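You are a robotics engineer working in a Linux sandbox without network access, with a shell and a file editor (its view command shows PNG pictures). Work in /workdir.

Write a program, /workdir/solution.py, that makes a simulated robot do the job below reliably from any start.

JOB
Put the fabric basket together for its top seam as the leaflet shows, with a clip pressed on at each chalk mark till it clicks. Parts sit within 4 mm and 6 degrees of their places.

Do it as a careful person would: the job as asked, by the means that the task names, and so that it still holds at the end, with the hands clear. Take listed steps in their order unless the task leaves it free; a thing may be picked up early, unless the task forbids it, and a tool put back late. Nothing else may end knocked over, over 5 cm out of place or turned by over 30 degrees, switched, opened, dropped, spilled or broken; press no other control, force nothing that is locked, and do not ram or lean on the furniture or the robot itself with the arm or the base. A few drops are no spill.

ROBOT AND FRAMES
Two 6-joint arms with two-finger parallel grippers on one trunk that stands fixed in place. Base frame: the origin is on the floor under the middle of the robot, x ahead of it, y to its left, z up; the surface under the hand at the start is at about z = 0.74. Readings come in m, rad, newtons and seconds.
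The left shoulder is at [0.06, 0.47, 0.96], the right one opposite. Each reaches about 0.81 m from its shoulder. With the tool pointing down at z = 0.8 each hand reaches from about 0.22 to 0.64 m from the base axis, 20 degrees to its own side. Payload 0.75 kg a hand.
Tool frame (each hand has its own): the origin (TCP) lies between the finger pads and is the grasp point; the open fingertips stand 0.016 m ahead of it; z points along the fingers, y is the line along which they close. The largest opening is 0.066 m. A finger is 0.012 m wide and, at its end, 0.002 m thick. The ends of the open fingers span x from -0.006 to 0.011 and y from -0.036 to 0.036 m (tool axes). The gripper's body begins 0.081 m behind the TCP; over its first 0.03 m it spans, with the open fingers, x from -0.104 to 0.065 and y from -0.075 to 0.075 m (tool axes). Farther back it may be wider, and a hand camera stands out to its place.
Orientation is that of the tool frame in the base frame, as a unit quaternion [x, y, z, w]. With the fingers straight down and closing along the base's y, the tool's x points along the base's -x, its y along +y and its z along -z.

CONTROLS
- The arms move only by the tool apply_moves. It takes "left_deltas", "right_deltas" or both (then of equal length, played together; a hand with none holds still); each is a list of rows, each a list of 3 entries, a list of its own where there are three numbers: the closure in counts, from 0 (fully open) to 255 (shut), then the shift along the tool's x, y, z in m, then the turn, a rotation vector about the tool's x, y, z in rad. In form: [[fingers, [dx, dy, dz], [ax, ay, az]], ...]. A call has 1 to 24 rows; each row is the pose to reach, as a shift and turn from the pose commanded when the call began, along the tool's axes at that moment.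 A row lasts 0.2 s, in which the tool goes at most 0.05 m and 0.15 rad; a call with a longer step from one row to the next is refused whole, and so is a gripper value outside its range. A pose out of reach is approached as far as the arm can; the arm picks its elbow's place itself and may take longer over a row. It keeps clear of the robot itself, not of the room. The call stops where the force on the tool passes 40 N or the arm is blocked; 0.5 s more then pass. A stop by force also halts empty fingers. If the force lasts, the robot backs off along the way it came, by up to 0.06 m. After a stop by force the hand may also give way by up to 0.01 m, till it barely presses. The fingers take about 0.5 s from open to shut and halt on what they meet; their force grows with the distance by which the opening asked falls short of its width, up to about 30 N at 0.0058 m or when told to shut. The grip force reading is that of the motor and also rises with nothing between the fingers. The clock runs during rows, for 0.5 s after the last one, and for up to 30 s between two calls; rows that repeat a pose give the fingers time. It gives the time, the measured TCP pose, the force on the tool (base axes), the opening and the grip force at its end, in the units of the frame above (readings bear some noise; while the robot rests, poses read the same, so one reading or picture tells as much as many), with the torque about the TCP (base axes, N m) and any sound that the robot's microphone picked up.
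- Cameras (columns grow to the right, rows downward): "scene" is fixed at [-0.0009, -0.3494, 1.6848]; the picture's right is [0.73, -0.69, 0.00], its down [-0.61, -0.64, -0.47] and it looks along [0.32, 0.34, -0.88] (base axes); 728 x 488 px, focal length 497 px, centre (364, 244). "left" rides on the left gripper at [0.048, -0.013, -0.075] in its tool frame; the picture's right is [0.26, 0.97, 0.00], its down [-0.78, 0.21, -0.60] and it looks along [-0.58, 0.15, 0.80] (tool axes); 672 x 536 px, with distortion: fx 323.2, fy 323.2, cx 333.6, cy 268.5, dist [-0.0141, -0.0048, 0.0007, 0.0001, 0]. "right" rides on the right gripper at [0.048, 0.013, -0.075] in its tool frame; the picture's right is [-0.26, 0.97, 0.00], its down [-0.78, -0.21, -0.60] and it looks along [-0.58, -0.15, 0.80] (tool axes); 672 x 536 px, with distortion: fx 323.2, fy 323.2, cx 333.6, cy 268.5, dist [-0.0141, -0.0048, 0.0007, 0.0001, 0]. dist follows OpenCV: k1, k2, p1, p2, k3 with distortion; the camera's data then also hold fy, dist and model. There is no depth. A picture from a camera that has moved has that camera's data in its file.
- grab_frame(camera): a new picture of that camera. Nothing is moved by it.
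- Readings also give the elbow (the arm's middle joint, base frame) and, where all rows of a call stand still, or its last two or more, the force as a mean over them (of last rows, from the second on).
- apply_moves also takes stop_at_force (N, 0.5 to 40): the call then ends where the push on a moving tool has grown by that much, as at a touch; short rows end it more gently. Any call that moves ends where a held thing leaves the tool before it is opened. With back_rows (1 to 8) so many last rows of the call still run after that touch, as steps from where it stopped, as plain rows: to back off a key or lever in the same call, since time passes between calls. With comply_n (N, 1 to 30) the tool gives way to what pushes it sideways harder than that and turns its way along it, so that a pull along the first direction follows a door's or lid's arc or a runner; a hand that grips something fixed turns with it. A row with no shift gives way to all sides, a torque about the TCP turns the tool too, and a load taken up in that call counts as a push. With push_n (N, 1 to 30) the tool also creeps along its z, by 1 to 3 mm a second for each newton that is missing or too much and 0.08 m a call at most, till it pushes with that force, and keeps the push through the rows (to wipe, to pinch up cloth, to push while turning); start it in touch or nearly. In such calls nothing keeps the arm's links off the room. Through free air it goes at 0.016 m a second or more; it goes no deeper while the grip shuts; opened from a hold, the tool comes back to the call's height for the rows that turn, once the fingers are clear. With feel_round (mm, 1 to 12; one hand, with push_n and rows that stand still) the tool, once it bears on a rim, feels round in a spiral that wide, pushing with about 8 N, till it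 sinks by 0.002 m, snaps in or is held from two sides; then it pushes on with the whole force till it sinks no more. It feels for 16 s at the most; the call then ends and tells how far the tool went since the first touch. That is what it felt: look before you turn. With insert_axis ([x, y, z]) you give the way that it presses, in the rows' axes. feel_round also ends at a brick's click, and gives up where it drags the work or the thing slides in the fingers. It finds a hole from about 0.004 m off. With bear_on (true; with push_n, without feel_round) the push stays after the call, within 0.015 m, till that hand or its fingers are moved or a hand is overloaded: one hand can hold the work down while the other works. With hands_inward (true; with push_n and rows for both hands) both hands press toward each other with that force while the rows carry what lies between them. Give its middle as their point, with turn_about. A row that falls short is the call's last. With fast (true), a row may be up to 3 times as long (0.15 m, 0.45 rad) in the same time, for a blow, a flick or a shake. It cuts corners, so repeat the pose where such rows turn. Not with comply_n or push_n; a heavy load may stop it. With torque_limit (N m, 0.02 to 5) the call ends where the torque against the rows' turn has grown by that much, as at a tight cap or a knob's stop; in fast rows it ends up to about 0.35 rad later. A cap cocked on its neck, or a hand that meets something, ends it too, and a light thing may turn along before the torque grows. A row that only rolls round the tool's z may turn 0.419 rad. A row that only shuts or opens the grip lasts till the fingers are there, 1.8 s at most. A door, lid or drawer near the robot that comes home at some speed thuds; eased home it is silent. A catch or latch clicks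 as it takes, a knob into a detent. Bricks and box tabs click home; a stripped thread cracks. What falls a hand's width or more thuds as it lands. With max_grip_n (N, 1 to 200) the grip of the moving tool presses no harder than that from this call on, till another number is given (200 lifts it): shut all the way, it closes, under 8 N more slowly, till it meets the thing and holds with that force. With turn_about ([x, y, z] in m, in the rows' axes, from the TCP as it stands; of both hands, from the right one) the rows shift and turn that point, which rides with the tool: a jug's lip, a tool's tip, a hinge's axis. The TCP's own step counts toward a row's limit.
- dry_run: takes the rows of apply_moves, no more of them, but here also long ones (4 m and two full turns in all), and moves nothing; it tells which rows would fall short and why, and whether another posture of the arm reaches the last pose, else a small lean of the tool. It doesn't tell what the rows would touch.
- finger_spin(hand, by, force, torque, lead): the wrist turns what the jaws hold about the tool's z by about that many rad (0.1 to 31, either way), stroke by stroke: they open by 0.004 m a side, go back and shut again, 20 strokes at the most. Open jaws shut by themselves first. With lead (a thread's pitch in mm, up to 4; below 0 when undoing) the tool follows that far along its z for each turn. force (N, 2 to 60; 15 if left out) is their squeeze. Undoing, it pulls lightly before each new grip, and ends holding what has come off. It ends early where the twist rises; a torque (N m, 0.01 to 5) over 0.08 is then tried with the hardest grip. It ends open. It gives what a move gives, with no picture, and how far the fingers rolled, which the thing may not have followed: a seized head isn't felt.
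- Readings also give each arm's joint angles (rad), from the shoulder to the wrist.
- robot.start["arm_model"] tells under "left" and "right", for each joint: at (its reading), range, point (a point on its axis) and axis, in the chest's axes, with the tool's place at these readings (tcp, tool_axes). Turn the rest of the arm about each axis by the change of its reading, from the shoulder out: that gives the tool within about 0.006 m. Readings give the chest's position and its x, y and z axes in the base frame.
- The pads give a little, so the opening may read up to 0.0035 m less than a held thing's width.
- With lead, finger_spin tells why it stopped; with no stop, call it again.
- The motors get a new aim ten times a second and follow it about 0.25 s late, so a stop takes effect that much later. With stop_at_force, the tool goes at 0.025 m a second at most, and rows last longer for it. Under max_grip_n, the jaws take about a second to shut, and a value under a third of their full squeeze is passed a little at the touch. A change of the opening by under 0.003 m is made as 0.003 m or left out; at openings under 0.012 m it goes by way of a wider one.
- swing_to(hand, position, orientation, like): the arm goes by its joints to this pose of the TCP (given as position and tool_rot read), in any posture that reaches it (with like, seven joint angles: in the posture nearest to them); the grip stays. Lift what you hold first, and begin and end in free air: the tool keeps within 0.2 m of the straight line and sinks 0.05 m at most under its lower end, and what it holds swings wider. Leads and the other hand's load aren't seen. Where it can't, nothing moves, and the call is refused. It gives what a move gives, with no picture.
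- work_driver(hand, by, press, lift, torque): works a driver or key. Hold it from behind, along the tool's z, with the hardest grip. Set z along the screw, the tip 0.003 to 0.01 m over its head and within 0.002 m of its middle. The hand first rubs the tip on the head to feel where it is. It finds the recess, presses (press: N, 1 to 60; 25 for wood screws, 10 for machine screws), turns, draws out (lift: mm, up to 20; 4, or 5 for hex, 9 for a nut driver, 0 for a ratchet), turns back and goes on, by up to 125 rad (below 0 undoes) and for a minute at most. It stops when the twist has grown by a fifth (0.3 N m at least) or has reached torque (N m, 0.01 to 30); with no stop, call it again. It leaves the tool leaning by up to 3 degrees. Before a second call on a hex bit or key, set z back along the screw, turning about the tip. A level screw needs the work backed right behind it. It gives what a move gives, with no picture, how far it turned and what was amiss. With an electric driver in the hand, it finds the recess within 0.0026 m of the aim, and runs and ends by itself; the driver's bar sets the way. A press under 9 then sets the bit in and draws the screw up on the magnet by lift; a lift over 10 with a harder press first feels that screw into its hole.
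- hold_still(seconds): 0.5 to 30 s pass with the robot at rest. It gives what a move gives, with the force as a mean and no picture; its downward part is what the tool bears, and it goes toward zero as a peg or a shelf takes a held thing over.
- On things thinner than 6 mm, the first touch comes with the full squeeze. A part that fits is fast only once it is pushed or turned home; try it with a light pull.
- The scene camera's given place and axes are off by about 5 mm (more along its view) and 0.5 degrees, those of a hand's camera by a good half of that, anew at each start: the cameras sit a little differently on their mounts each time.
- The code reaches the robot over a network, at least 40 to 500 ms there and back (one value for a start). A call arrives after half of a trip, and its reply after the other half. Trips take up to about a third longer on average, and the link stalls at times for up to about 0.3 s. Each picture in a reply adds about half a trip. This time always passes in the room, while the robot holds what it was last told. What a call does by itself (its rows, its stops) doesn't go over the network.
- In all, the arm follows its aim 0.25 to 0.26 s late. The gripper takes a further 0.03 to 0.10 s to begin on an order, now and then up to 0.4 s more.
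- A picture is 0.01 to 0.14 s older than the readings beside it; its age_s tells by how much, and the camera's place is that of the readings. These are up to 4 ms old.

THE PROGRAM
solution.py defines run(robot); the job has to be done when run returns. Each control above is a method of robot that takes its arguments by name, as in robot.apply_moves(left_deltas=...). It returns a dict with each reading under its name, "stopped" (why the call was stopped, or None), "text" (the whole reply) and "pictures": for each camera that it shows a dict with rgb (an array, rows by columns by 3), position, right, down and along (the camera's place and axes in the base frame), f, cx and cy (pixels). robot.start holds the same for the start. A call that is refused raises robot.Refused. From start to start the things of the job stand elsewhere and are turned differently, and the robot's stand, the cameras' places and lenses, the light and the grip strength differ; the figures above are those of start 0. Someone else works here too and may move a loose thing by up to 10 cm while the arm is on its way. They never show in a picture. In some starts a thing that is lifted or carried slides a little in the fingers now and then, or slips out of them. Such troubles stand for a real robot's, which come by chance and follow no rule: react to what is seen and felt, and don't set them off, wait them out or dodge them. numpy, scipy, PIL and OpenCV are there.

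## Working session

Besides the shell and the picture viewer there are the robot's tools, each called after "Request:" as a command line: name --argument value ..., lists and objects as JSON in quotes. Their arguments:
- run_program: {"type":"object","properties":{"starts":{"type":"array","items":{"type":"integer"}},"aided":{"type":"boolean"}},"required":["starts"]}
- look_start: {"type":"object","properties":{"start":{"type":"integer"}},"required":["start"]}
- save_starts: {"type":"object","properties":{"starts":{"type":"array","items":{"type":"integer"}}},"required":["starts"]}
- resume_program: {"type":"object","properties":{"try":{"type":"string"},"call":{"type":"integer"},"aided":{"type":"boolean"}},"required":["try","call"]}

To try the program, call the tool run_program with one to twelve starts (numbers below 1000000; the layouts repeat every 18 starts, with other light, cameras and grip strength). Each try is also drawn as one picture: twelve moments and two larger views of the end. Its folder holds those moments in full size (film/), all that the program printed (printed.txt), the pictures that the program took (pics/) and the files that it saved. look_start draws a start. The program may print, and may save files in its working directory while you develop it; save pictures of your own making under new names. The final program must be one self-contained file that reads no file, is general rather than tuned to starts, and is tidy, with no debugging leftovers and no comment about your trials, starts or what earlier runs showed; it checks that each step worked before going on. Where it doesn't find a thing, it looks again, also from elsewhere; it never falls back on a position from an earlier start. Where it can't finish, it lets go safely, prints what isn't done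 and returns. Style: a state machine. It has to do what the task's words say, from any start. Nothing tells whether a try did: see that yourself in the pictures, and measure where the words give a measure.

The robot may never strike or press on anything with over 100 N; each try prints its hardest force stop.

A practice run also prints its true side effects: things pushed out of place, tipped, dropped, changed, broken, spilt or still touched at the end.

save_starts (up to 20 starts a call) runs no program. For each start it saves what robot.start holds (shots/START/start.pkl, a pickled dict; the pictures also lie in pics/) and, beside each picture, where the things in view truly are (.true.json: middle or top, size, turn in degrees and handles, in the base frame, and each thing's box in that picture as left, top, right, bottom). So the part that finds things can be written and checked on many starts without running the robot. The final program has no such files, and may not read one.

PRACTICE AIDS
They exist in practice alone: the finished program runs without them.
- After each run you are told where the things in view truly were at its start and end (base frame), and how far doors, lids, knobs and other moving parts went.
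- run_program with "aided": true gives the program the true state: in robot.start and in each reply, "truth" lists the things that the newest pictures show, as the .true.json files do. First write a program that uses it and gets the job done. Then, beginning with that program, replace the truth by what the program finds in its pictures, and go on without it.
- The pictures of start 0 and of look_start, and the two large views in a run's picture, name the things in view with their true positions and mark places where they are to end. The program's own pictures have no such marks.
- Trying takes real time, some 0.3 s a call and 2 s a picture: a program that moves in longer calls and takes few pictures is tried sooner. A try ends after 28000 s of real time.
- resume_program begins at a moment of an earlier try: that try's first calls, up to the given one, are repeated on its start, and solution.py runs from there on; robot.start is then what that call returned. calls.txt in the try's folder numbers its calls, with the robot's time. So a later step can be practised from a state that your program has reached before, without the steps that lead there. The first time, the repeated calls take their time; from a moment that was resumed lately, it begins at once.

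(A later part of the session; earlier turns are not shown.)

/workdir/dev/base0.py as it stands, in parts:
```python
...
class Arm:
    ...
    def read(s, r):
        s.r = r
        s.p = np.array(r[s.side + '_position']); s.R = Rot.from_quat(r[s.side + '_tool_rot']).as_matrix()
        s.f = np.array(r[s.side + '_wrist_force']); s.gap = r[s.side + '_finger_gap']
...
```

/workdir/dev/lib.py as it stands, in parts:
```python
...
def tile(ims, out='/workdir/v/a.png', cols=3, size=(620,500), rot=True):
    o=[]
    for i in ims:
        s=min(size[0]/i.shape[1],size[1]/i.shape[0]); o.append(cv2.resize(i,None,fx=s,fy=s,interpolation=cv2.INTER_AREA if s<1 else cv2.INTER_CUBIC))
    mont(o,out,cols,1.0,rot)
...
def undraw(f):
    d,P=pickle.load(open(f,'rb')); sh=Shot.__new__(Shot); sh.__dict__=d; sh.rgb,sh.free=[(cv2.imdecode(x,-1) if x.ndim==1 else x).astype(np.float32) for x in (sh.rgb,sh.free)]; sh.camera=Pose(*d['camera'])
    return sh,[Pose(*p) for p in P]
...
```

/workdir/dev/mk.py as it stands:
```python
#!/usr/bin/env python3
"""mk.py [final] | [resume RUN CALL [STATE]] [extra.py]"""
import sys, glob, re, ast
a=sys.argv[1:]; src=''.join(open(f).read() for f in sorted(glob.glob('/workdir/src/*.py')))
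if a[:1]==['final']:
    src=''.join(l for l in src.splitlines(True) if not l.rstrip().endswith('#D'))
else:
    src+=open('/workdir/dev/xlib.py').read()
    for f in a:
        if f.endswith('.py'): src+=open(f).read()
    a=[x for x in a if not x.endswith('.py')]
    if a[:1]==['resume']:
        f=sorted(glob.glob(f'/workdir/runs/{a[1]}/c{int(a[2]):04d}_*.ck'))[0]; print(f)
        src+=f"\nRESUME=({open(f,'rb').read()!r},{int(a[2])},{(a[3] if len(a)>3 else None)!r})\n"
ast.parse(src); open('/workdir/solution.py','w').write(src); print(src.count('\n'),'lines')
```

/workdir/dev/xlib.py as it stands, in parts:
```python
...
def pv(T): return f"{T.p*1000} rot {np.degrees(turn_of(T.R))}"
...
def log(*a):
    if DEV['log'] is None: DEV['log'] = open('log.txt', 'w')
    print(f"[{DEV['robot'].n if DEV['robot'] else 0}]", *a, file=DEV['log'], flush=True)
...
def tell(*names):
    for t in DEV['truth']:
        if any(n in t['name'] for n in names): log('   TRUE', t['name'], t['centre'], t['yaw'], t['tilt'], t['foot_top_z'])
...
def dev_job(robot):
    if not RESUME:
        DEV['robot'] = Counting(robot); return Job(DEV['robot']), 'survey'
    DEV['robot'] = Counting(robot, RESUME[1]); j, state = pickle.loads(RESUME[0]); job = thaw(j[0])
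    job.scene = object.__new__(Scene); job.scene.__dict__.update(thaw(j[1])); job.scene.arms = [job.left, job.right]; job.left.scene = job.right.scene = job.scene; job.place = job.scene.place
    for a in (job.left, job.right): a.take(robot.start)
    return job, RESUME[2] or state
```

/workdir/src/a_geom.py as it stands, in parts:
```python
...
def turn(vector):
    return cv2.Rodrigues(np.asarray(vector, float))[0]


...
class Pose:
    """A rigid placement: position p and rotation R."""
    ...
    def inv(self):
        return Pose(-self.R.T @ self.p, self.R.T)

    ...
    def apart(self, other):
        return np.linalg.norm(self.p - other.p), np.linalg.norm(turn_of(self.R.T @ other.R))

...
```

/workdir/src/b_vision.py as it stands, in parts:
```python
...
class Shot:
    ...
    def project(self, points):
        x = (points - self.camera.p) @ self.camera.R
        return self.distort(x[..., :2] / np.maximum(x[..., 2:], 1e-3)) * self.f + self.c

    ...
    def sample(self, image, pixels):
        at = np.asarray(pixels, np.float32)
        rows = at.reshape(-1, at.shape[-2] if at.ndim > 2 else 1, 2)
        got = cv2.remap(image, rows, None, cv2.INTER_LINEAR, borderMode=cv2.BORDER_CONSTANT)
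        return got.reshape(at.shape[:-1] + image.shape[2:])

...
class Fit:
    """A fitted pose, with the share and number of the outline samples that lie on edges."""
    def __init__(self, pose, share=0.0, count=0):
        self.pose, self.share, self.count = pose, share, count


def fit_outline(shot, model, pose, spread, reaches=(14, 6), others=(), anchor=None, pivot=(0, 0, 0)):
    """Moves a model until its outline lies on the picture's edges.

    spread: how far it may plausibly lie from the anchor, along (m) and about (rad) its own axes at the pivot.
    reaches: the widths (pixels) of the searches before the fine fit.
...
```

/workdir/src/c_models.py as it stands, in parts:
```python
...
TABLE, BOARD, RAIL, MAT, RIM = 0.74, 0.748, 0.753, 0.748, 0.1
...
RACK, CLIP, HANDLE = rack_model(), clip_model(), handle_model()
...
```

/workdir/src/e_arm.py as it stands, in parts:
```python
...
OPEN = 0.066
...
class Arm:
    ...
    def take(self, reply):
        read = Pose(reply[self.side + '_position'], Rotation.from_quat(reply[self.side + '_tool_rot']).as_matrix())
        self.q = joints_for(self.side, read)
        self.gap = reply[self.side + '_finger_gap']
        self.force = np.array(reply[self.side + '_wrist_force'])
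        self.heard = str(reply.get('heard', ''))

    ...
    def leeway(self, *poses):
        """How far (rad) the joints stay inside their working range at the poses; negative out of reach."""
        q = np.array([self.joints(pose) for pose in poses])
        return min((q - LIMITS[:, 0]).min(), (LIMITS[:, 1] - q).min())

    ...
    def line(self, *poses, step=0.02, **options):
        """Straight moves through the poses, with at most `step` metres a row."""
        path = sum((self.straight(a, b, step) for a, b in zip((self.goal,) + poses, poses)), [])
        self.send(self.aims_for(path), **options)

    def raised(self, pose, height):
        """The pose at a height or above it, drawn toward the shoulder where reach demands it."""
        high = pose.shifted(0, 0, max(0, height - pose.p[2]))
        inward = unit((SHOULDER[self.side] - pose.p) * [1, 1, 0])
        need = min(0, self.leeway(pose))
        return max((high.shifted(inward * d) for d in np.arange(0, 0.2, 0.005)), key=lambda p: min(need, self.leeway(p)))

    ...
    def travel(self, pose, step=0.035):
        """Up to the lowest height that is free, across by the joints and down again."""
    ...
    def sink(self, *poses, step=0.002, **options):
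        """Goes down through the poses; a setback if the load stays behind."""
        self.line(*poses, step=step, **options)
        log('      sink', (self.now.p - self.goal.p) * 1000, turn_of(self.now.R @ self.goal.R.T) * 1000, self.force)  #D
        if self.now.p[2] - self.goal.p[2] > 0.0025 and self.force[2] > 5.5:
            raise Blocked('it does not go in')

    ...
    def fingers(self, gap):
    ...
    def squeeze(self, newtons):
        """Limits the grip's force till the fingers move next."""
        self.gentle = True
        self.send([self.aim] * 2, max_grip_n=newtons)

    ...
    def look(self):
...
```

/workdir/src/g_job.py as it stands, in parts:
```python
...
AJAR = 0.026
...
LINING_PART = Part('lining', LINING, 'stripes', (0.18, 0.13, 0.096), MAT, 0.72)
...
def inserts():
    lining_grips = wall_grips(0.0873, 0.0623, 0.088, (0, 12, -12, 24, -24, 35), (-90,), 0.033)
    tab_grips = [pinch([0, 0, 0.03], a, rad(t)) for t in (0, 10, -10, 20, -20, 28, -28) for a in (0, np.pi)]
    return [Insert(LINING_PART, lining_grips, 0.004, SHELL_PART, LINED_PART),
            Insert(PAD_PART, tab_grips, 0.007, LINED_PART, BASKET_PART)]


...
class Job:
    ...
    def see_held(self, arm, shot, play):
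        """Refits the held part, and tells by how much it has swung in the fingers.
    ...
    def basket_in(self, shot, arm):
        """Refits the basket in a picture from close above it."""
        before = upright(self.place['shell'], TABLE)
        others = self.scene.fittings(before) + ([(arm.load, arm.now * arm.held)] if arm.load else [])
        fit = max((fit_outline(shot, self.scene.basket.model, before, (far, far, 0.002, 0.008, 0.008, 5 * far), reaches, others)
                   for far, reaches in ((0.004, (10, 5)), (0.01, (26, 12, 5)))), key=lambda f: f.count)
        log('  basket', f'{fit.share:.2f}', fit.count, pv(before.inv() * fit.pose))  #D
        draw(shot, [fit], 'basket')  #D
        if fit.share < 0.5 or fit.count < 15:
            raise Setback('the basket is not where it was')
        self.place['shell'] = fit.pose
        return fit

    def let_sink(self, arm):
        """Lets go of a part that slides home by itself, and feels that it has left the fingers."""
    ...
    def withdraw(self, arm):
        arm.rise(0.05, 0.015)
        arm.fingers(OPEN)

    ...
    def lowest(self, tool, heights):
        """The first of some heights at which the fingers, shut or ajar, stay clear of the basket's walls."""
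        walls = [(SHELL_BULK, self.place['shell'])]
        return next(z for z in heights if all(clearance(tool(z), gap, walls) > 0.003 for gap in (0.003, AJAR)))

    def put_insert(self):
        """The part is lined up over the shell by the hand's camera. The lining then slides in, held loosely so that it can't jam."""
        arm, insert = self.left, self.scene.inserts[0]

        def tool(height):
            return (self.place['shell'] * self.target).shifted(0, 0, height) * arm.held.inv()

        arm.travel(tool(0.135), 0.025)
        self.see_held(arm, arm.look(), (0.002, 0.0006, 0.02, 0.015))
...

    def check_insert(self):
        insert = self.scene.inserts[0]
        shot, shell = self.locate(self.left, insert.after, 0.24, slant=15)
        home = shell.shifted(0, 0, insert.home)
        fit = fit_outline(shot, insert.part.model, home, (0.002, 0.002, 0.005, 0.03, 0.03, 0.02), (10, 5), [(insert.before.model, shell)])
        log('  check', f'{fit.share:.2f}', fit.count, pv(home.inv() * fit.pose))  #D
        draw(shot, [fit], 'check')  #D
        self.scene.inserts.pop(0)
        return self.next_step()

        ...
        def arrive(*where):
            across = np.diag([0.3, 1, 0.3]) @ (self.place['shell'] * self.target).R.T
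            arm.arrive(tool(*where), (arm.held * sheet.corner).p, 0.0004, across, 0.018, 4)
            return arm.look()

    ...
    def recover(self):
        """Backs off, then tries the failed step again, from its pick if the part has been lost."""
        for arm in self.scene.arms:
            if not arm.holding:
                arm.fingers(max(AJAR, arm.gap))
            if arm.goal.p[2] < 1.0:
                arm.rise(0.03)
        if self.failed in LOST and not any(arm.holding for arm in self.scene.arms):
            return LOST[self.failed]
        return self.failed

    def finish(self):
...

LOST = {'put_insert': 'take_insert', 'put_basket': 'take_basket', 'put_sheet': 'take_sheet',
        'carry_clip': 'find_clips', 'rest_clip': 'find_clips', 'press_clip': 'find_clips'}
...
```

```bash
cd /workdir && for s in 4 9; do grep -v stroke runs/024_start$s/log.txt | sed 's/  */ /g' | cut -c1-170 | sed -n '/STATE take_insert/,$p' | grep -v -E "locate|TRUE basket shell" ; done
```

```text
[21] STATE take_insert t=46
[28] before 0.88 151 [ 0.96 -0.25 1.97] rot [-0.5 0.16 -0. ]
[31] grasp [54.3 62.3 88. ] rot [180. -0. 0.] [-0.01 0.62 -1.06] rot [ 0.16 0.01 -0.19] 0.0021
[32] STATE put_insert t=67
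[34] in hand 0.82 66 [0.36 0.81 0.49] rot [0.42 0.15 0.18]
[37] basket 0.73 73 [ 1.34 3.16 -0.26] rot [-0.01 0.24 -0.23]
[37] in hand 0.86 70 [0.04 0.05 0.02] rot [0. 0.06 0.01]
[37] miss [ 2.55 3.67 107.1 ] rot [-0.12 0.1 -0.08] [ -4.04 1.2 107.11]
[37] TRUE striped lining [0.495, 0.078, 0.894] -76.0 0 [0.846, 0.943]
[39] basket 0.92 55 [-0.15 -3.48 0.42] rot [0.06 0.13 0.23]
[39] in hand 0.89 72 [0.01 0.01 0.02] rot [-0.03 0.05 -0.02]
[39] miss [ 0.32 -3.84 106.13] rot [ 0.16 -0.06 -0.36] [ 3.61 0.95 106.14]
[39] TRUE striped lining [0.5, 0.077, 0.894] -76.0 0 [0.845, 0.942]
[42] basket 0.73 74 [-0.09 3.47 -0.19] rot [-0.02 0.24 -0.22]
[42] in hand 0.90 73 [0.02 0.02 0.01] rot [-0.02 0.03 -0.02]
[42] miss [ -0.05 4. 106.56] rot [0.23 0.05 0. ] [ -3.74 -1.4 106.56]
[42] TRUE striped lining [0.496, 0.075, 0.894] -76.0 0 [0.845, 0.942]
[45] basket 0.92 55 [ 0.24 -3.47 0.39] rot [0.07 0.1 0.2 ]
[45] in hand 0.86 70 [ 0.01 -0. -0.01] rot [-0.02 0.02 0.01]
[45] miss [ 0.26 -3.33 105.97] rot [ 0.38 0.02 -0.35] [ 3.1 0.83 105.98]
[45] TRUE striped lining [0.499, 0.077, 0.894] -76.0 0 [0.845, 0.942]
[46] sink [0.2 0.24 0.18] [-2.6 4.78 -4.12] [ 0.1 -0.2 2.7]
[47] sink [0.43 0.69 0.68] [-1.17 6.1 -5.65] [1.2 0.7 1.9]
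[49] sink [ 0.33 -0.22 0.58] [-0.03 2.7 0.4 ] [ 0.3 -1.3 2.9]
[50] TRUE striped lining [0.496, 0.075, 0.821] -76.0 1 [0.772, 0.871]
[50] 0.0027
[55] STATE check_insert t=108
[57] check 0.94 91 [-0.49 0.08 -0.49] rot [ 0.03 0.21 -0.01]
[57] STATE take_insert t=110
[64] before 0.99 127 [-0.17 -0.01 -0.02] rot [ 0.04 -0.08 -0.13]
[68] grasp [ 0. 0. 30.] rot [-179.32 0. -15.69] [-0.83 0.14 -0.17] rot [-0.26 0.09 0.53] 0.004
[69] STATE put_insert t=136
[72] in hand 0.89 42 [-0.39 0.22 -1.25] rot [ 0.31 -0.1 0.67]
[76] basket 0.92 47 [-0.82 0.51 0.03] rot [ 0.03 -0.14 0.03]
[76] miss [ 1.18 0.23 107.96] rot [ 0.09 0.04 -0.3 ] [ 0.39 -0.85 107.96]
[76] TRUE base pad [0.497, 0.074, 0.863] 104.0 0 [0.846, 0.881]
[77] sink [ 2.33 -1.93 8.29] [-11.11 -7.34 -4.76] [ 1.1 -0.2 8.8]
[77] SETBACK in put_insert: it does not go in
[77] STATE recover t=159
[78] STATE put_insert t=160
[80] in hand 1.00 46 [ 1.6 0.05 -0.46] rot [ 0.11 -5.11 -0.16]
[82] basket 0.93 50 [0.94 0.37 0.08] rot [ 0.05 -0.12 -0.24]
[82] miss [ -0.44 0.35 106.47] rot [-0.11 -0.13 0.05] [ 0.1 0.71 106.47]
[82] TRUE base pad [0.497, 0.075, 0.862] 105.0 1 [0.844, 0.88]
[83] sink [ 1.96 -0.86 10.13] [ -8.28 -12.38 -1.43] [ 1.7 -2. 14.4]
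[83] SETBACK in put_insert: it does not go in
[83] STATE recover t=169
[84] STATE put_insert t=170
[86] in hand 0.96 46 [0.1 0.19 0.2 ] rot [0.4 0.56 0.33]
[90] basket 0.96 68 [1.42 0.74 0.02] rot [-0.15 -0.21 0.22]
[90] miss [ -1.27 -0.86 105.76] rot [ 0.33 0.2 -0.48] [ -0.95 1.49 105.75]
[90] TRUE base pad [0.496, 0.075, 0.861] 104.0 1 [0.843, 0.879]
[93] basket 0.94 48 [-0.63 0.09 -0.21] rot [ 0.05 -0.09 -0.01]
[93] miss [ 0.62 0.49 108.09] rot [ 0.09 -0.09 -0.08] [ 0.49 -0.35 108.09]
[93] TRUE base pad [0.498, 0.073, 0.864] 105.0 1 [0.846, 0.881]
[94] sink [0.66 0.21 1.89] [ 1.83 -1.85 -3.99] [ 1.2 -0.6 2.7]
[95] sink [-0.32 -0.66 1.4 ] [-1.66 -1.89 -3.41] [ 0.7 -1.2 2.9]
[96] TRUE base pad [0.497, 0.072, 0.766] 104.0 1 [0.748, 0.784]
[96] 0.004
[99] STATE check_insert t=199
[101] check 0.99 143 [ 1.23 -0.81 2.42] rot [ 0.31 -0.06 -0.38]
[101] STATE choose_bench t=204
[20] STATE take_insert t=37
[27] before 0.82 138 [-1.06 1.15 -0.05] rot [ 0.29 0.19 -0.05]
[30] grasp [54.3 62.3 88. ] rot [180. -0. 0.] [-0.15 0.79 -1.14] rot [ 0.13 -0.05 -0.21] 0.0021
[31] STATE put_insert t=54
[33] in hand 0.82 62 [-1.05 1.77 -1.05] rot [ 0.78 0.05 -0.39]
[37] basket 0.87 39 [-0.45 1.75 -0.26] rot [ 0.39 0.02 -0.18]
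[37] in hand 0.78 60 [ 0.11 0.05 -0.08] rot [0.08 0.02 0.08]
[37] miss [ 1.36 0.69 104.37] rot [-0.02 -0.15 0.54] [ 0.63 1.23 104.37]
[37] TRUE striped lining [0.462, 0.029, 0.894] -116.0 1 [0.845, 0.943]
[40] basket 0.89 40 [ 0.1 -0.66 -0.15] rot [0.27 0.02 0.02]
[40] in hand 0.79 60 [ 0.04 0.03 -0.05] rot [ 0.02 -0.05 -0.02]
[40] miss [ 0.12 1.85 107.04] rot [-0.08 -0.1 -0.32] [ -1.13 0.74 107.05]
[40] TRUE striped lining [0.46, 0.028, 0.896] -116.0 1 [0.847, 0.945]
[42] basket 0.88 43 [-0.14 0.27 -0.22] rot [ 0.31 0.05 -0.02]
[42] in hand 0.79 60 [-0.02 0.04 -0.11] rot [ 0.02 -0.06 -0.05]
[42] miss [ 0.4 1.04 107.65] rot [-0.3 -0.07 -0.35] [ -0.18 0.66 107.65]
[42] TRUE striped lining [0.461, 0.028, 0.897] -116.0 1 [0.848, 0.946]
[43] sink [0.19 0.63 1.78] [-1.31 -5.14 -6. ] [ 2.1 -1.9 2.1]
[44] sink [ 0.13 0.3 -0.03] [ 1.08 -1.37 -5.85] [ 1. -1.7 2.7]
[46] sink [0.11 0.35 0.66] [-0.56 -2.48 -5.51] [ 1.1 -1.6 2.5]
[47] TRUE striped lining [0.461, 0.029, 0.821] -116.0 0 [0.773, 0.87]
[47] 0.003
[52] STATE check_insert t=87
[54] check 0.96 70 [-0.09 0.45 -0.19] rot [ 0.42 0.05 -0.32]
[54] STATE take_insert t=90
[61] before 0.99 122 [-0.88 -0.87 0.51] rot [ 0.38 -0.18 0.16]
[65] grasp [ 0. 0. 30.] rot [-177.27 0. -31.26] [ 0.29 0.19 -2. ] rot [-0.09 0.06 -0.22] 0.004
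[66] STATE put_insert t=110
[69] in hand 1.00 31 [ 0.25 0.35 -1.05] rot [ 0.36 -0.49 -0.3 ]
[71] basket 0.97 39 [ 0.92 0.38 -0.3 ] rot [ 0.02 -0.19 -0.04]
[71] miss [ 1.09 -0.14 106.69] rot [ 0.24 0.04 -0.06] [ -0.74 -1.25 106.69]
[71] TRUE base pad [0.461, 0.028, 0.862] 64.0 1 [0.844, 0.88]
[72] sink [-0.4 -0.62 -0.03] [-0.94 -4.53 -1.85] [ 2.4 -2.1 1.8]
[73] sink [ 0.04 -0.83 0.92] [-2.17 -5.9 -1.03] [ 1.8 -0.8 2.7]
[74] TRUE base pad [0.462, 0.029, 0.776] 64.0 1 [0.758, 0.794]
[74] 0.004
[77] STATE check_insert t=132
[80] check 0.95 124 [ 1.36 -0.01 2.08] rot [-0.32 -0.17 0.36]
[80] STATE choose_bench t=139
```

```bash
cd /workdir && python3 dev/mont.py runs/024_start4/d0037_basket.jpg runs/024_start4/d0039_basket.jpg  runs/024_start4/d0076_basket.jpg runs/024_start4/d0082_basket.jpg -c 2 -s 0.7
```

```text
(no output)
```

View /workdir/v/a.png

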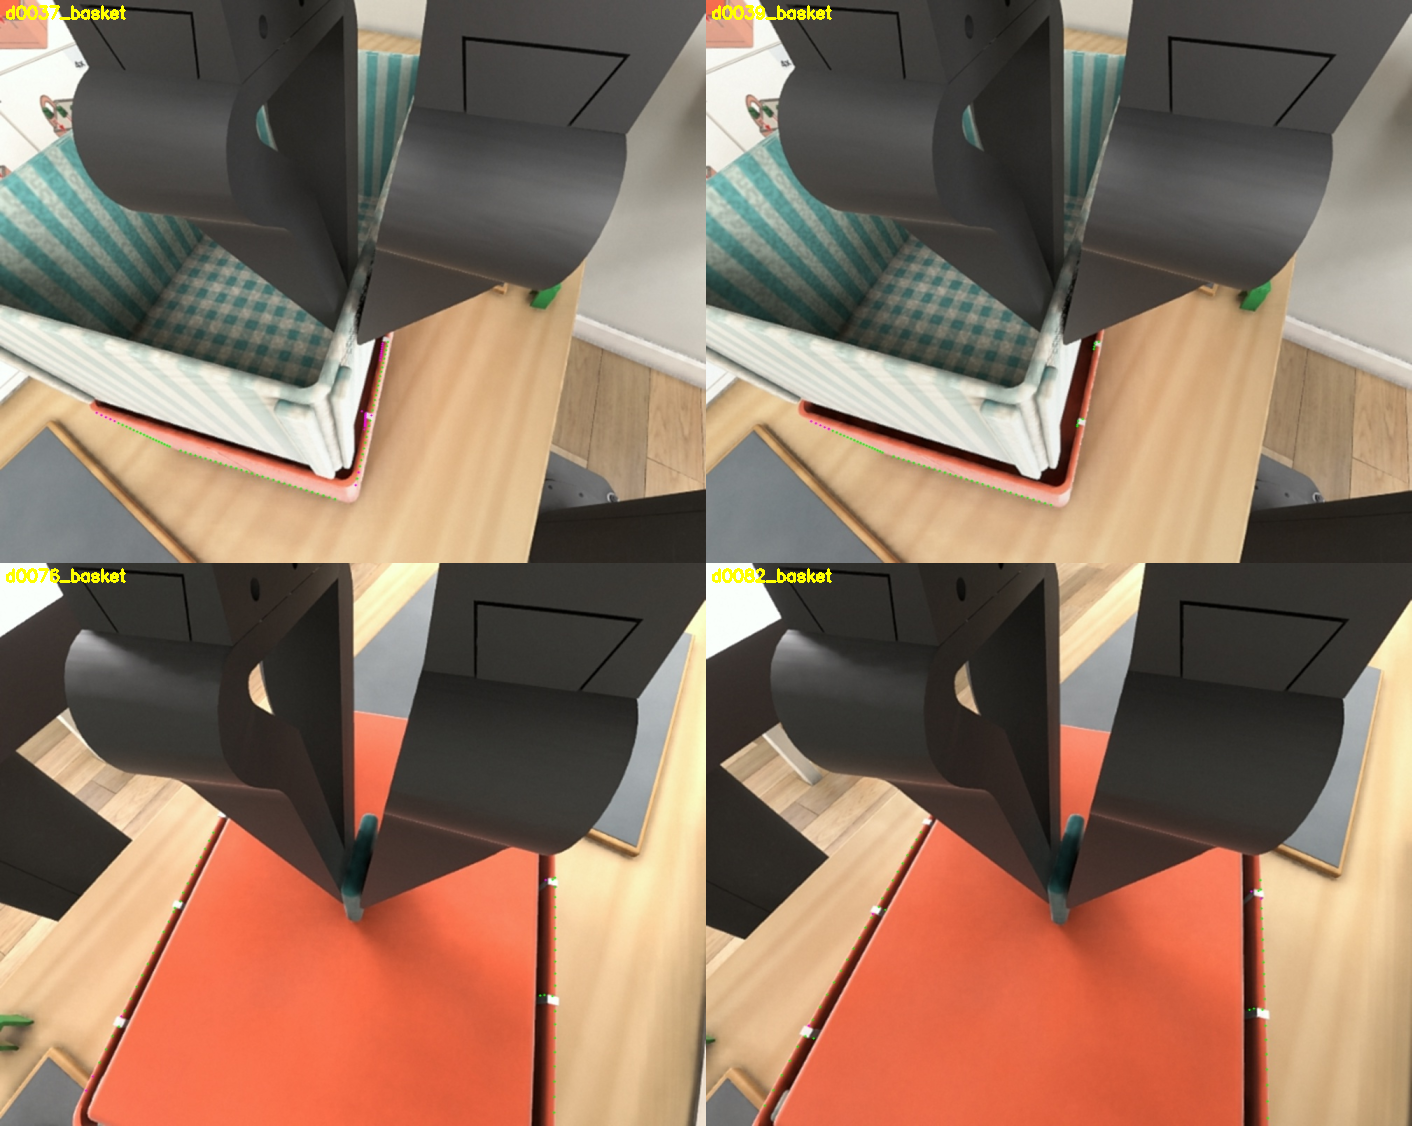

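```bash
cd /workdir && grep -E "^\[(76|82|93)\].*TRUE" runs/024_start4/log.txt; python3 - <<'E'
s=open('src/b_vision.py').read()
s=s.replace("""        self.pose, self.share, self.count = pose, share, count

""","""        self.pose, self.share, self.count = pose, share, count

    def merit(self):
        \"\"\"The samples that lie on edges, less twice those that don't.\"\"\"
        return self.count * (3 - 2 / self.share) if self.count else -np.inf

""",1)
open('src/b_vision.py','w').write(s)
s=open('src/g_job.py').read()
s=s.replace("for far, reaches in ((0.004, (10, 5)), (0.01, (26, 12, 5)))), key=lambda f: f.count)","for far, reaches in ((0.0015, (4,)), (0.004, (10, 5)), (0.01, (26, 12, 5)))), key=Fit.merit)")
a=s.index("    def put_insert(self):"); b=s.index("    def check_insert(self):")
s=s[:a]+'''    def over_shell(self, height, corner=np.zeros(3), inset=0.0, lean=0.0):
        """The tool pose for the held insert; a corner of it may be set in from the walls, with the rest leaning up from it."""
        sx, sy, _ = np.sign(corner)
        part = Pose(corner + [-sx * inset, -sy * inset, height], turn([-0.14 * sy * lean, 0.1 * sx * lean, 0])) * Pose(-corner)
        return self.place['shell'] * self.target * part * self.left.held.inv()

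    def put_insert(self):
        """Lines the part up over the shell, by the hand's camera."""
        arm, lining = self.left, self.scene.inserts[0].part is LINING_PART
        arm.travel(self.over_shell(0.135), 0.025)
        self.see_held(arm, arm.look(), (0.002, 0.0006, 0.02, 0.015))
        for _ in range(4):
            arm.arrive(self.over_shell(0.107), arm.held.p)
            shot = arm.look()
            self.basket_in(shot, arm)
            if lining:
                self.see_held(arm, shot, (0.001, 0.0004, 0.01, 0.01))
            miss = (self.place['shell'] * self.target).inv() * arm.now * arm.held
            log('   miss', pv(miss), (self.place['shell'] * self.target).R @ miss.p * 1000)  #D
            tell('shell', 'lining', 'pad')  #D
            if np.abs(miss.p[:2]).max() < 0.0015 and miss.apart(Pose())[1] < 0.014:
                break
        return 'lower_lining' if lining else 'lower_pad'

    def lower_lining(self):
        """Once it is in the shell's mouth, the lining is held loosely, so that it can't jam."""
        arm = self.left
        arm.sink(self.over_shell(0.087))
        arm.sink(self.over_shell(0.072), step=0.003)
        arm.squeeze(2)
        arm.sink(self.over_shell(self.lowest(self.over_shell, np.arange(0.006, 0.1, 0.001))), step=0.005, stop_at_force=14)
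        self.let_sink(arm)
        self.withdraw(arm)
        return 'check_insert'

    def lower_pad(self):
        """The pad goes in by one corner, which slides up to the walls; then it is set level and lowered."""
        arm = self.left
        corner = max((np.array([x, y, 0]) for x, y in product((-0.0835, 0.0835), (-0.0585, 0.0585))),
                     key=lambda c: arm.leeway(self.over_shell(0.106, c, 0.004, 1)))
        arm.sink(self.over_shell(0.107, corner, 0.004, 1), self.over_shell(0.091, corner, 0.004, 1), step=0.003)
        arm.sink(self.over_shell(0.09, corner, -0.002, 1), self.over_shell(0.087, corner, -0.002), self.over_shell(0.077), step=0.003)
        arm.sink(self.over_shell(self.lowest(self.over_shell, np.arange(0.009, 0.1, 0.001))), step=0.005, stop_at_force=14)
        arm.fingers(AJAR)
        arm.line(arm.raised(arm.goal, TABLE + 0.15), step=0.015)
        arm.fingers(OPEN)
        return 'check_insert'

'''+s[b:]
open('src/g_job.py','w').write(s)
E
grep -n -A8 "def recover" src/g_job.py | head -3; grep -v stroke runs/023_start0/log.txt | sed 's/  */ /g' | cut -c1-150 | sed -n '/STATE take_sheet/,$p' | grep -v -E "TRUE|lifted|rack " | tail -75
```

```text
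[76]    TRUE basket shell [0.496, 0.075, 0.79] -76.0 0 [0.74, 0.84]
[76]    TRUE base pad [0.497, 0.074, 0.863] 104.0 0 [0.846, 0.881]
[82]    TRUE basket shell [0.496, 0.075, 0.79] -76.0 0 [0.74, 0.84]
[82]    TRUE base pad [0.497, 0.075, 0.862] 105.0 1 [0.844, 0.88]
[93]    TRUE basket shell [0.497, 0.074, 0.79] -75.0 0 [0.74, 0.84]
[93]    TRUE base pad [0.498, 0.073, 0.864] 105.0 1 [0.846, 0.881]
703:    def recover(self):
704-        """Backs off, then tries the failed step again, from its pick if the part has been lost."""
705-        for arm in self.scene.arms:
[125] gap 0.75 182 [ 1. -1.25 -0. ]
[130] gap 0.77 117 [-0. 0.25 0. ]
[130] miss [0.58 0.25 0.01]
[131] sink [0.42 0.36 0.76] [ 0.14 -3.01 3.31] [0.9 0.6 2.3]
[132] sink [ 0.42 -0.03 1.15] [ 3.1 -4.89 1.02] [1.2 1.1 3.6]
[133] gap 0.82 107 [0.25 0.25 0. ]
[133] in hand 1.00 38 [-0.19 -0.01 0.12] rot [-0.01 0.14 -0. ]
[134] sink [ 0.08 -0.09 0.38] [ 3.85 -3.5 3.7 ] [0.5 0.6 3.1]
[139] STATE check_sheet t=262
[139] STATE take_sheet t=262
[141] sheet 0.95 113 [-0.3 0.61 0.47] rot [ 0.7 -0.17 -0.32]
[145] grasp [41. 0. 89.] rot [180. -0. 0.] [ 0.05 -0.43 -0.49] rot [ 0.29 0.07 -0.07] 0.0013
[146] STATE put_sheet t=274
[148] basket 0.84 124 [ 1.47 2.27 -1.92] rot [-0.15 0.09 0.12]
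[148] in hand 0.98 64 [ 0.09 0.15 -0.29] rot [ 0.03 -0.17 -0.23]
[153] in hand 0.98 65 [0.07 0.06 0.11] rot [-0.01 -0.02 -0.08]
[153] gap 0.75 140 [0.75 0.75 0. ]
[155] gap 0.73 68 [0.5 0.25 0. ]
[155] miss [ 0.04 0.19 -0.04]
[156] sink [-0.18 0.09 0.75] [ 2.1 -0.48 0.97] [1.4 0.4 3.1]
[157] sink [ 0.3 -0.68 0.57] [ 1.03 -2.46 2.6 ] [1.8 1.1 4. ]
[158] gap 0.77 98 [ 0.75 -0.25 0. ]
[158] in hand 1.00 37 [-0.04 -0.01 0.19] rot [-0.01 0.02 0.04]
[159] sink [ 0.38 -0.58 0.99] [-6.37 -4.73 0.78] [ 1.2 -0.6 3. ]
[164] STATE check_sheet t=306
[164] STATE take_sheet t=306
[166] sheet 0.96 72 [0.81 0.76 0.72] rot [-0.34 0.04 0.16]
[171] grasp [16. 0. 55.] rot [180. -0. 0.] [-0.27 0.6 -0.16] rot [-0.17 -0.13 -0.02] 0.0013
[172] STATE put_sheet t=322
[174] basket 0.76 180 [ 0.4 -0.39 -0.46] rot [ 0.26 -0.08 -0.16]
[174] in hand 0.96 47 [ 1.17 -0.13 0.76] rot [-0.26 -0.57 -0.11]
[177] in hand 0.96 47 [0.12 0.04 0.25] rot [-0.04 -0.07 -0.16]
[177] gap 0.77 186 [-0.25 0.25 0. ]
[182] gap 0.77 118 [ 0. -0.25 0. ]
[182] miss [-0.78 -1.03 -0.17]
[184] gap 0.77 118 [ 0.5 -0. 0. ]
[184] miss [0.05 0.07 0.83]
[185] sink [ 0.62 0.48 -0.09] [-3.04 0.24 -0.31] [0.9 0.7 1.9]
[186] sink [ 0.45 -1.34 0.55] [-2.68 -5.76 -1.45] [1.9 0. 3.4]
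[187] gap 0.84 110 [0.25 0.25 0. ]
[187] in hand 0.83 20 [-0.17 0.01 0.18] rot [-0.02 0.17 -0.01]
[188] sink [0.24 1.05 0.13] [-0.4 0.09 2.62] [ 1.7 -0.5 3.1]
[193] STATE check_sheet t=354
[193] STATE take_sheet t=354
[196] sheet 0.93 68 [1.43 0.63 1.04] rot [0.28 0.01 0.09]
[200] grasp [16. 0. 55.] rot [180. -0. 0.] [-0.33 0.77 -1. ] rot [ 0.06 -0.26 -0.09] 0.0013
[201] STATE put_sheet t=371
[203] basket 0.72 68 [ 0.67 -1.73 -1.7 ] rot [ 0.11 -0.04 0.11]
[203] in hand 0.87 40 [-1.97 0.02 0.92] rot [-0.07 -0.36 -0.04]
[206] in hand 0.87 40 [ 0.08 -0.04 0.89] rot [-0.18 -0.3 -0.02]
[206] gap 0.78 154 [0.5 1. 0. ]
[208] gap 0.76 76 [0.25 0. 0. ]
[208] miss [ 0.09 -0.07 0.15]
[209] sink [-0.36 0.58 -0.13] [-1.22 2.2 3.65] [0.8 0.4 2.5]
[210] sink [ 0.1 -1.18 0.16] [-3.1 1.62 -1.97] [ 1.7 -1.1 4.4]
[211] gap 0.79 104 [ 3. -0. 0.]
[211] in hand 1.00 24 [ 2.59 0.07 -0.44] rot [ 0.04 -0.07 -0.03]
[212] sink [-0.39 0.92 0.14] [ 2.46 4.91 -0.51] [ 0.4 -0.4 3.1]
[217] STATE check_sheet t=395
[217] STATE take_sheet t=395
[220] sheet 0.71 88 [0.58 0.16 1.21] rot [0.31 0.01 0.11]
[224] grasp [16. 0. 96.44] rot [180. -0. 0.] [-0.24 0.4 -0.2 ] rot [-0.23 -0.37 -0.09] 0.0013
[225] STATE put_sheet t=413
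[227] basket 0.92 279 [-0.15 -1.44 -0.46] rot [ 0.01 -0.2 -0.96]
[227] in hand 0.97 57 [ 0.96 -0.21 0.29] rot [-0.14 -0.34 0.09]
[230] in hand 1.00 61 [ 0.1 -0.16 0.6 ] rot [-0.11 -0.18 0.14]
[230] gap 0.81 215 [1. 0. 0.]
[235] gap 0.81 119 [ 0. -0.25 -0. ]
[235] miss [0.23 0.12 0.4 ]
[236] sink [-0.08 1.29 -0.42] [-7.82 -4.64 -1.14] [ 2.4 -0.3 3.2]
[237] sink [ 0.3 -0.37 1.34] [-8.98 -5.99 2.99] [ 1.6 -0.3 3.5]
[238] gap 0.82 110 [-0. 0.25 0. ]
[238] in hand 0.84 32 [ 0.92 -0.41 1.39] rot [-0.2 0.5 -0.06]
[239] sink [ 0.05 1.75 -0.05] [ 1.86 -5.84 6.77] [1.5 0.1 4.1]
[242] STATE check_sheet t=441
```

```bash
cd /workdir && python3 - <<'E'
s=open('src/g_job.py').read()
s=s.replace("self.over_shell(0.09, corner, -0.002, 1), self.over_shell(0.087, corner, -0.002)","self.over_shell(0.09, corner, -0.0025, 1), self.over_shell(0.087, corner, -0.0025)")
s=s.replace("""        if self.failed in LOST and not any(arm.holding for arm in self.scene.arms):
            return LOST[self.failed]
        return self.failed
""","""        again = AGAIN.get(self.failed, self.failed)
        return again if any(arm.holding for arm in self.scene.arms) else LOST.get(again, again)
""")
s=s.replace("LOST = {","AGAIN = {'lower_lining': 'put_insert', 'lower_pad': 'put_insert'}\nLOST = {")
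open('src/g_job.py','w').write(s)
s=open('dev/xlib.py').read()
s=s.replace("for a in (job.left, job.right): a.take(robot.start)","for a in (job.left, job.right): a.take(robot.start); a.__dict__.setdefault('gentle', False)")
open('dev/xlib.py','w').write(s)
E
python3 dev/mk.py resume 023_start0 242
```

```text
/workdir/runs/023_start0/c0242_check_sheet.ck
1894 lines
```

Request:
resume_program --try "023_start0" --call 242 --aided true

```text
start 0: the program ran to its end; ended at 607 s after 94 calls; force stops 0; side effects: basket handle0 is still touched; basket handle0 does not stay where it was left; picture: runs/025_start0/film.png
truly, at the start (base frame, m): basket shell middle [0.435, 0.065, 0.79], turned -92.0 degrees; striped lining middle [0.47, 0.367, 0.796], turned -99.0 degrees; base pad middle [0.322, 0.39, 0.765], turned -99.0 degrees; long stiffener middle [0.523, -0.148, 0.794], turned -90.0 degrees; short stiffener middle [0.522, -0.3, 0.777], turned -90.0 degrees; basket handle middle [0.419, -0.138, 0.8], turned -90.0 degrees; long stiffener middle [0.473, -0.148, 0.794], turned -90.0 degrees; short stiffener middle [0.472, -0.3, 0.777], turned -90.0 degrees; basket handle middle [0.419, -0.282, 0.8], turned -90.0 degrees; binding clip middle [0.325, 0.012, 0.749], turned -173.0 degrees; binding clip middle [0.335, -0.157, 0.764], turned 87.0 degrees; binding clip middle [0.359, -0.24, 0.769], turned -90.0 degrees; binding clip middle [0.367, -0.354, 0.764], turned 47.0 degrees; binding clip middle [0.245, -0.09, 0.756], turned -21.0 degrees; binding clip middle [0.25, -0.223, 0.756], turned 94.0 degrees; binding clip middle [0.279, -0.244, 0.764], turned -5.0 degrees
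truly, at the end (base frame, m): basket shell middle [0.448, -0.472, 0.79], turned 178.0 degrees; striped lining middle [0.449, -0.471, 0.792], turned 178.0 degrees; base pad middle [0.449, -0.472, 0.765], turned 178.0 degrees; long stiffener middle [0.447, -0.536, 0.79], turned 178.0 degrees; short stiffener middle [0.358, -0.468, 0.773], turned -92.0 degrees; basket handle middle [0.361, -0.462, 0.884], turned -93.0 degrees; long stiffener middle [0.451, -0.406, 0.79], turned -2.0 degrees; short stiffener middle [0.539, -0.474, 0.773], turned -92.0 degrees; basket handle middle [0.539, -0.474, 0.854], turned -92.0 degrees; binding clip middle [0.325, 0.012, 0.749], turned -173.0 degrees; binding clip middle [0.33, -0.157, 0.764], turned 86.0 degrees; binding clip middle [0.353, -0.24, 0.769], turned -91.0 degrees; binding clip middle [0.36, -0.354, 0.764], turned 46.0 degrees; binding clip middle [0.245, -0.09, 0.756], turned -21.0 degrees; binding clip middle [0.248, -0.223, 0.756], turned 90.0 degrees; binding clip middle [0.273, -0.243, 0.764], turned -6.0 degrees
Setback in put_sheet: it does not go in
Setback in put_sheet: it does not go in
Setback in put_sheet: it does not go in
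Setback in put_sheet: it does not go in
Setback in put_sheet: it does not go in
Setback in put_sheet: it does not go in
Not done: handle, clip, clip, clip, clip, clip, clip, clip, clip
```

```bash
cd /workdir; grep -v stroke runs/025_start0/log.txt | sed 's/  */ /g' | cut -c1-150 | head -62; ls runs/025_start0 | grep jpg | head -30 | tr '\n' ' '
```

```text
[242] STATE check_sheet t=441
[244] basket 0.86 150 [-1.29 -0.37 -0.29] rot [-0.12 -0.08 -0.03]
[244] check 0.85 84 [ 0.5 -0.17 3.19] rot [-0.05 -0.35 0.02]
[244] TRUE basket shell [0.451, -0.472, 0.79] 179.0 0 [0.74, 0.84]
[244] TRUE long stiffener [0.451, -0.537, 0.79] 179.0 1 [0.744, 0.836]
[244] TRUE short stiffener [0.361, -0.47, 0.773] -91.0 0 [0.744, 0.802]
[244] TRUE basket handle [0.415, -0.139, 0.8] -91.0 0 [0.748, 0.852]
[244] TRUE long stiffener [0.454, -0.407, 0.79] -1.0 1 [0.744, 0.836]
[244] TRUE short stiffener [0.542, -0.473, 0.773] -91.0 0 [0.744, 0.802]
[244] TRUE basket handle [0.542, -0.473, 0.854] -91.0 1 [0.802, 0.906]
[244] STATE take_sheet t=444
[246] rack 0.96 220 [-0.14 0.31 0.28] rot [ 0.08 0.08 -0.31]
[246] sheet 0.63 79 [ 0.2 -0.16 0.8 ] rot [0.78 0.04 0.16]
[250] grasp [16. 0. 96.44] rot [180. -0. 0.] [ 1.41 0.79 -1.01] rot [-0. 0.1 -0.41] 0.0013
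[251] lifted [-2.62 -0.91 -5.31] [ 0.8 1.5 -5.3]
[251] STATE put_sheet t=459
[253] basket 0.81 128 [ 0.17 -0.43 -1.04] rot [0.08 0.08 0.07]
[253] in hand 0.54 31 [ 2.12 0.75 -0.17] rot [ 0.3 -0.63 -0.04]
[258] in hand 0.57 16 [-11.3 0.33 2.72] rot [ 0.14 10.3 -0.03]
[258] gap 0.81 138 [-0.25 -0.5 -0. ]
[261] gap 0.80 132 [0.25 0.25 0. ]
[261] miss [0.4 0.29 0.43]
[262] sink [-0.7 0.03 0.31] [-0.16 -2.37 -0.62] [ 1.5 -0.1 3.2]
[263] sink [ 4.61 -3.35 9.63] [ -1.82 -26.42 -7.6 ] [-1.5 -4.5 23.5]
[263] SETBACK in put_sheet: it does not go in
[263] STATE recover t=482
[264] STATE put_sheet t=483
[266] basket 0.77 117 [ 0.2 0.29 -0.58] rot [-0.01 0.02 -0.19]
[266] in hand 0.72 21 [ 1.6 0.28 -0.23] rot [ 0.15 -0.4 0.04]
[268] in hand 0.62 18 [ 0.35 0.09 -0.23] rot [ 0.05 -0.1 -0.02]
[268] gap 0.80 227 [-0.25 -0.25 0. ]
[270] gap 0.77 132 [ 0.25 -0.25 0. ]
[270] miss [ 0.73 -0.42 0.6 ]
[271] sink [ 0.14 -0.03 -0.46] [-1.28 2.14 -1.63] [ 0.8 -0.6 2.2]
[272] sink [ 3.9 -1.76 8.34] [ 1.25 -23.58 -5.62] [-0.9 -3.7 21.3]
[272] SETBACK in put_sheet: it does not go in
[272] STATE recover t=495
[273] STATE put_sheet t=496
[275] locate shell 0 0.87 178 [ 447.39 -478.29 739.69] yaw -2.0 lean [-0.26 0.37]
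[277] basket 0.77 123 [-0.1 0.2 -1.97] rot [-0.07 -0.03 -0.29]
[277] in hand 0.67 20 [ 1.17 0.07 -0.07] rot [ 0.05 -0.29 0.03]
[280] in hand 0.53 16 [ 0.14 0.02 -0.07] rot [ 0.02 -0.04 -0. ]
[280] gap 0.78 227 [-0.25 1.5 0. ]
[285] gap 0.73 128 [0. 1. 0.]
[285] miss [-0.04 0.81 -0.56]
[287] gap 0.74 126 [0.25 0. 0. ]
[287] miss [ 0.28 0.18 -0.02]
[288] sink [0.79 0.6 0.38] [-2.78 1.18 1.37] [-0.3 0.1 3.4]
[289] sink [ 4.19 -2.27 8.87] [ 3.97 -22.98 -6.65] [-1.9 -2.2 21. ]
[289] SETBACK in put_sheet: it does not go in
[289] STATE recover t=525
[290] STATE put_sheet t=526
[292] locate shell 0 0.88 181 [ 445.6 -478.89 739.68] yaw -2.5 lean [-0.21 0.42]
[294] basket 0.77 123 [ 0.28 0.86 -2.19] rot [-0.1 -0.11 -0.17]
[294] in hand 0.50 15 [ 1.37 -0.13 0.19] rot [-0.05 -0.33 0.05]
[297] in hand 0.60 18 [ 0.35 -0.16 0.08] rot [-0.09 -0.08 -0.03]
[297] gap 0.78 215 [-0. 1.25 0. ]
[302] gap 0.76 126 [-0.25 0.5 0. ]
[302] miss [-1.43 -2.8 3.24]
[307] gap 0.76 122 [-0.25 1.25 0. ]
[307] miss [-2.53 1.31 -0.48]
[310] gap 0.76 114 [-0.25 0.25 0. ]
d0244_basket.jpg d0244_check.jpg d0246_sheet.jpg d0253_basket.jpg d0253_held.jpg d0258_held.jpg d0258_over.jpg d0261_over.jpg d0266_basket.jpg d0266_held.jpg d0268_held.jpg d0268_over.jpg d0270_over.jpg d0275_shell.jpg d0277_basket.jpg d0277_held.jpg d0280_held.jpg d0280_over.jpg d0285_over.jpg d0287_over.jpg d0292_shell.jpg d0294_basket.jpg d0294_held.jpg d0297_held.jpg d0297_over.jpg d0302_over.jpg d0307_over.jpg d0310_over.jpg d0314_shell.jpg d0316_basket.jpg 
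```

```bash
cd /workdir && python3 dev/mont.py runs/025_start0/d0246_sheet.jpg runs/025_start0/d0253_held.jpg runs/025_start0/d0258_held.jpg runs/023_start0/d0230_held.jpg -c 2 -s 0.7
```

```text
(no output)
```

View /workdir/v/a.png

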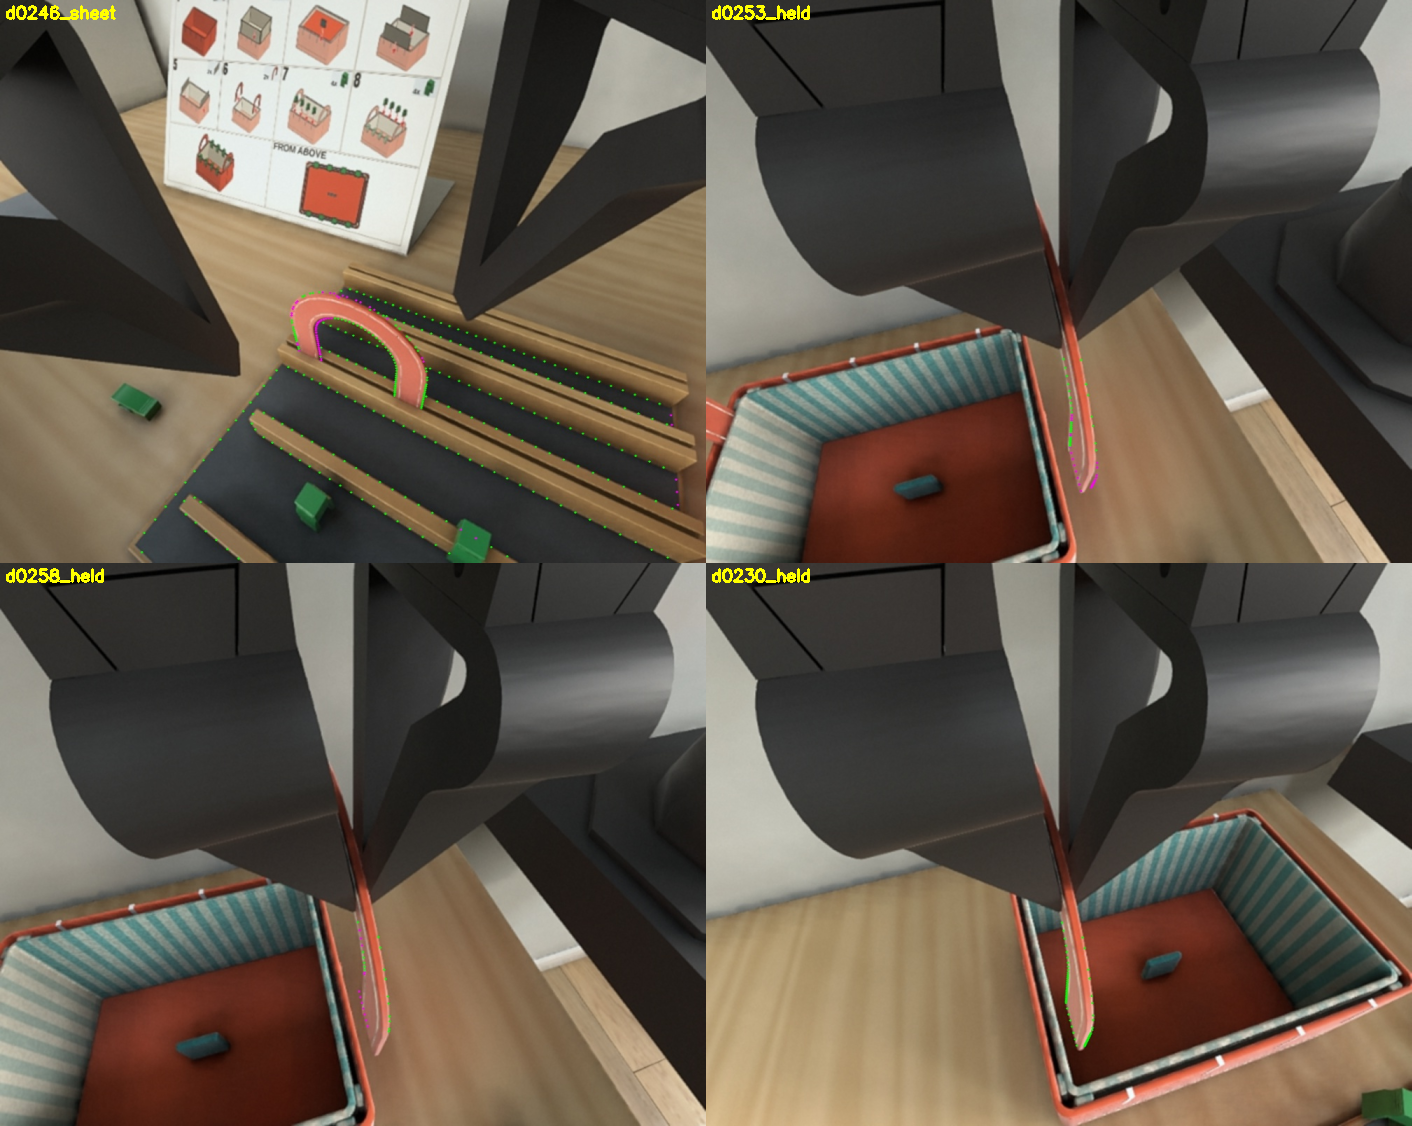

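```bash
cd /workdir && sed -n 58,80p dev/lib.py; cat > dev/t47.py <<'E'
exec(open('/workdir/dev/lib.py').read())
ims=[]
fs=['runs/025_start0/d0246_sheet.pkl','runs/025_start0/d0244_check.pkl','runs/023_start0/d0220_sheet.pkl']+glob.glob('runs/023_start1/d02[56]*_sheet.pkl')
for f in fs:
    sh,P=undraw(f); T=P[-1]; k=5
    xs=np.arange(-62,62,1/k); zs=np.arange(112,-4,-1/k); X,Z=np.meshgrid(xs,zs)
    side=np.sign(T.inv()(sh.camera.p)[1])
    im=sh.sample(sh.rgb,sh.project(T(np.stack([X,0*X+side*0,Z],-1)/1000)))[:,:,::-1].astype(np.uint8).copy()
    for p in HANDLE.P*1000: cv2.circle(im,(int((p[0]+62)*k),int((112-p[2])*k)),1,(0,255,0),-1)
    ims.append(im); print(f,T.inv()(sh.camera.p)*1000)
tile(ims,cols=2,rot=False)
E
python3 dev/t47.py
```

```text
def rectify(shot,T,xr,yr,z,k=16,plane='xy',grid=5):
    xs=np.arange(xr[0],xr[1],1/k); ys=np.arange(yr[1],yr[0],-1/k); X,Y=np.meshgrid(xs,ys); Z=np.full_like(X,z)
    P=np.stack({'xy':[X,Y,Z],'xz':[X,Z,Y],'yz':[Z,X,Y]}[plane],-1)/1000
    at=shot.project(T(P)).astype(np.float32)
    im=cv2.remap(shot.rgb[:,:,::-1].astype(np.uint8),at,None,cv2.INTER_CUBIC); im=((im/255.)**0.75*255).astype(np.uint8)
    for x in range(int(np.ceil(xr[0])),int(xr[1])):
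        u=int((x-xr[0])*k); cv2.line(im,(u,0),(u,12 if x%grid==0 else 5),(0,255,255))
        if x%grid==0: cv2.putText(im,str(x),(u-10,26),0,0.4,(0,255,255)); 
    for y in range(int(np.ceil(yr[0])),int(yr[1])):
        v=int((yr[1]-y)*k); cv2.line(im,(0,v),(12 if y%grid==0 else 5,v),(0,255,255))
        if y%grid==0: cv2.putText(im,str(y),(14,v+4),0,0.4,(0,255,255))
    for x in range(int(np.ceil(xr[0])),int(xr[1])):
        for y in range(int(np.ceil(yr[0])),int(yr[1])):
            if x%grid==0 and y%grid==0: cv2.circle(im,(int((x-xr[0])*k),int((yr[1]-y)*k)),1,(0,255,255),-1)
    return im

OFF={'right':rad([0,-0.24,0.82,-1.88,0.15,-1.91]),'left':rad([0,0.2,-0.3,-1.4,-1.24,-0.45])}
def calibrated(f,gap=0.066):
    side='left' if 'left' in f else 'right'
    mt=Pose(*pickle.load(open('/workdir/dev/mount.pkl','rb'))[0,side])
    sh=Shot(load(f)); tool=sh.read*camera_mount(side).inv(); tool=pose_at(side,joints_for(side,tool)+OFF[side]); sh.camera=tool*mt; hide_fingers(sh,tool,gap); return sh

def log(*a): print(*a)
runs/025_start0/d0246_sheet.pkl [-73.55 116.04 244.88]
runs/025_start0/d0244_check.pkl [ 22.95 152.86 202.26]
runs/023_start0/d0220_sheet.pkl [-39.85 124.36 248.58]
runs/023_start1/d0250_sheet.pkl [-41.14 127.07 247.06]
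```

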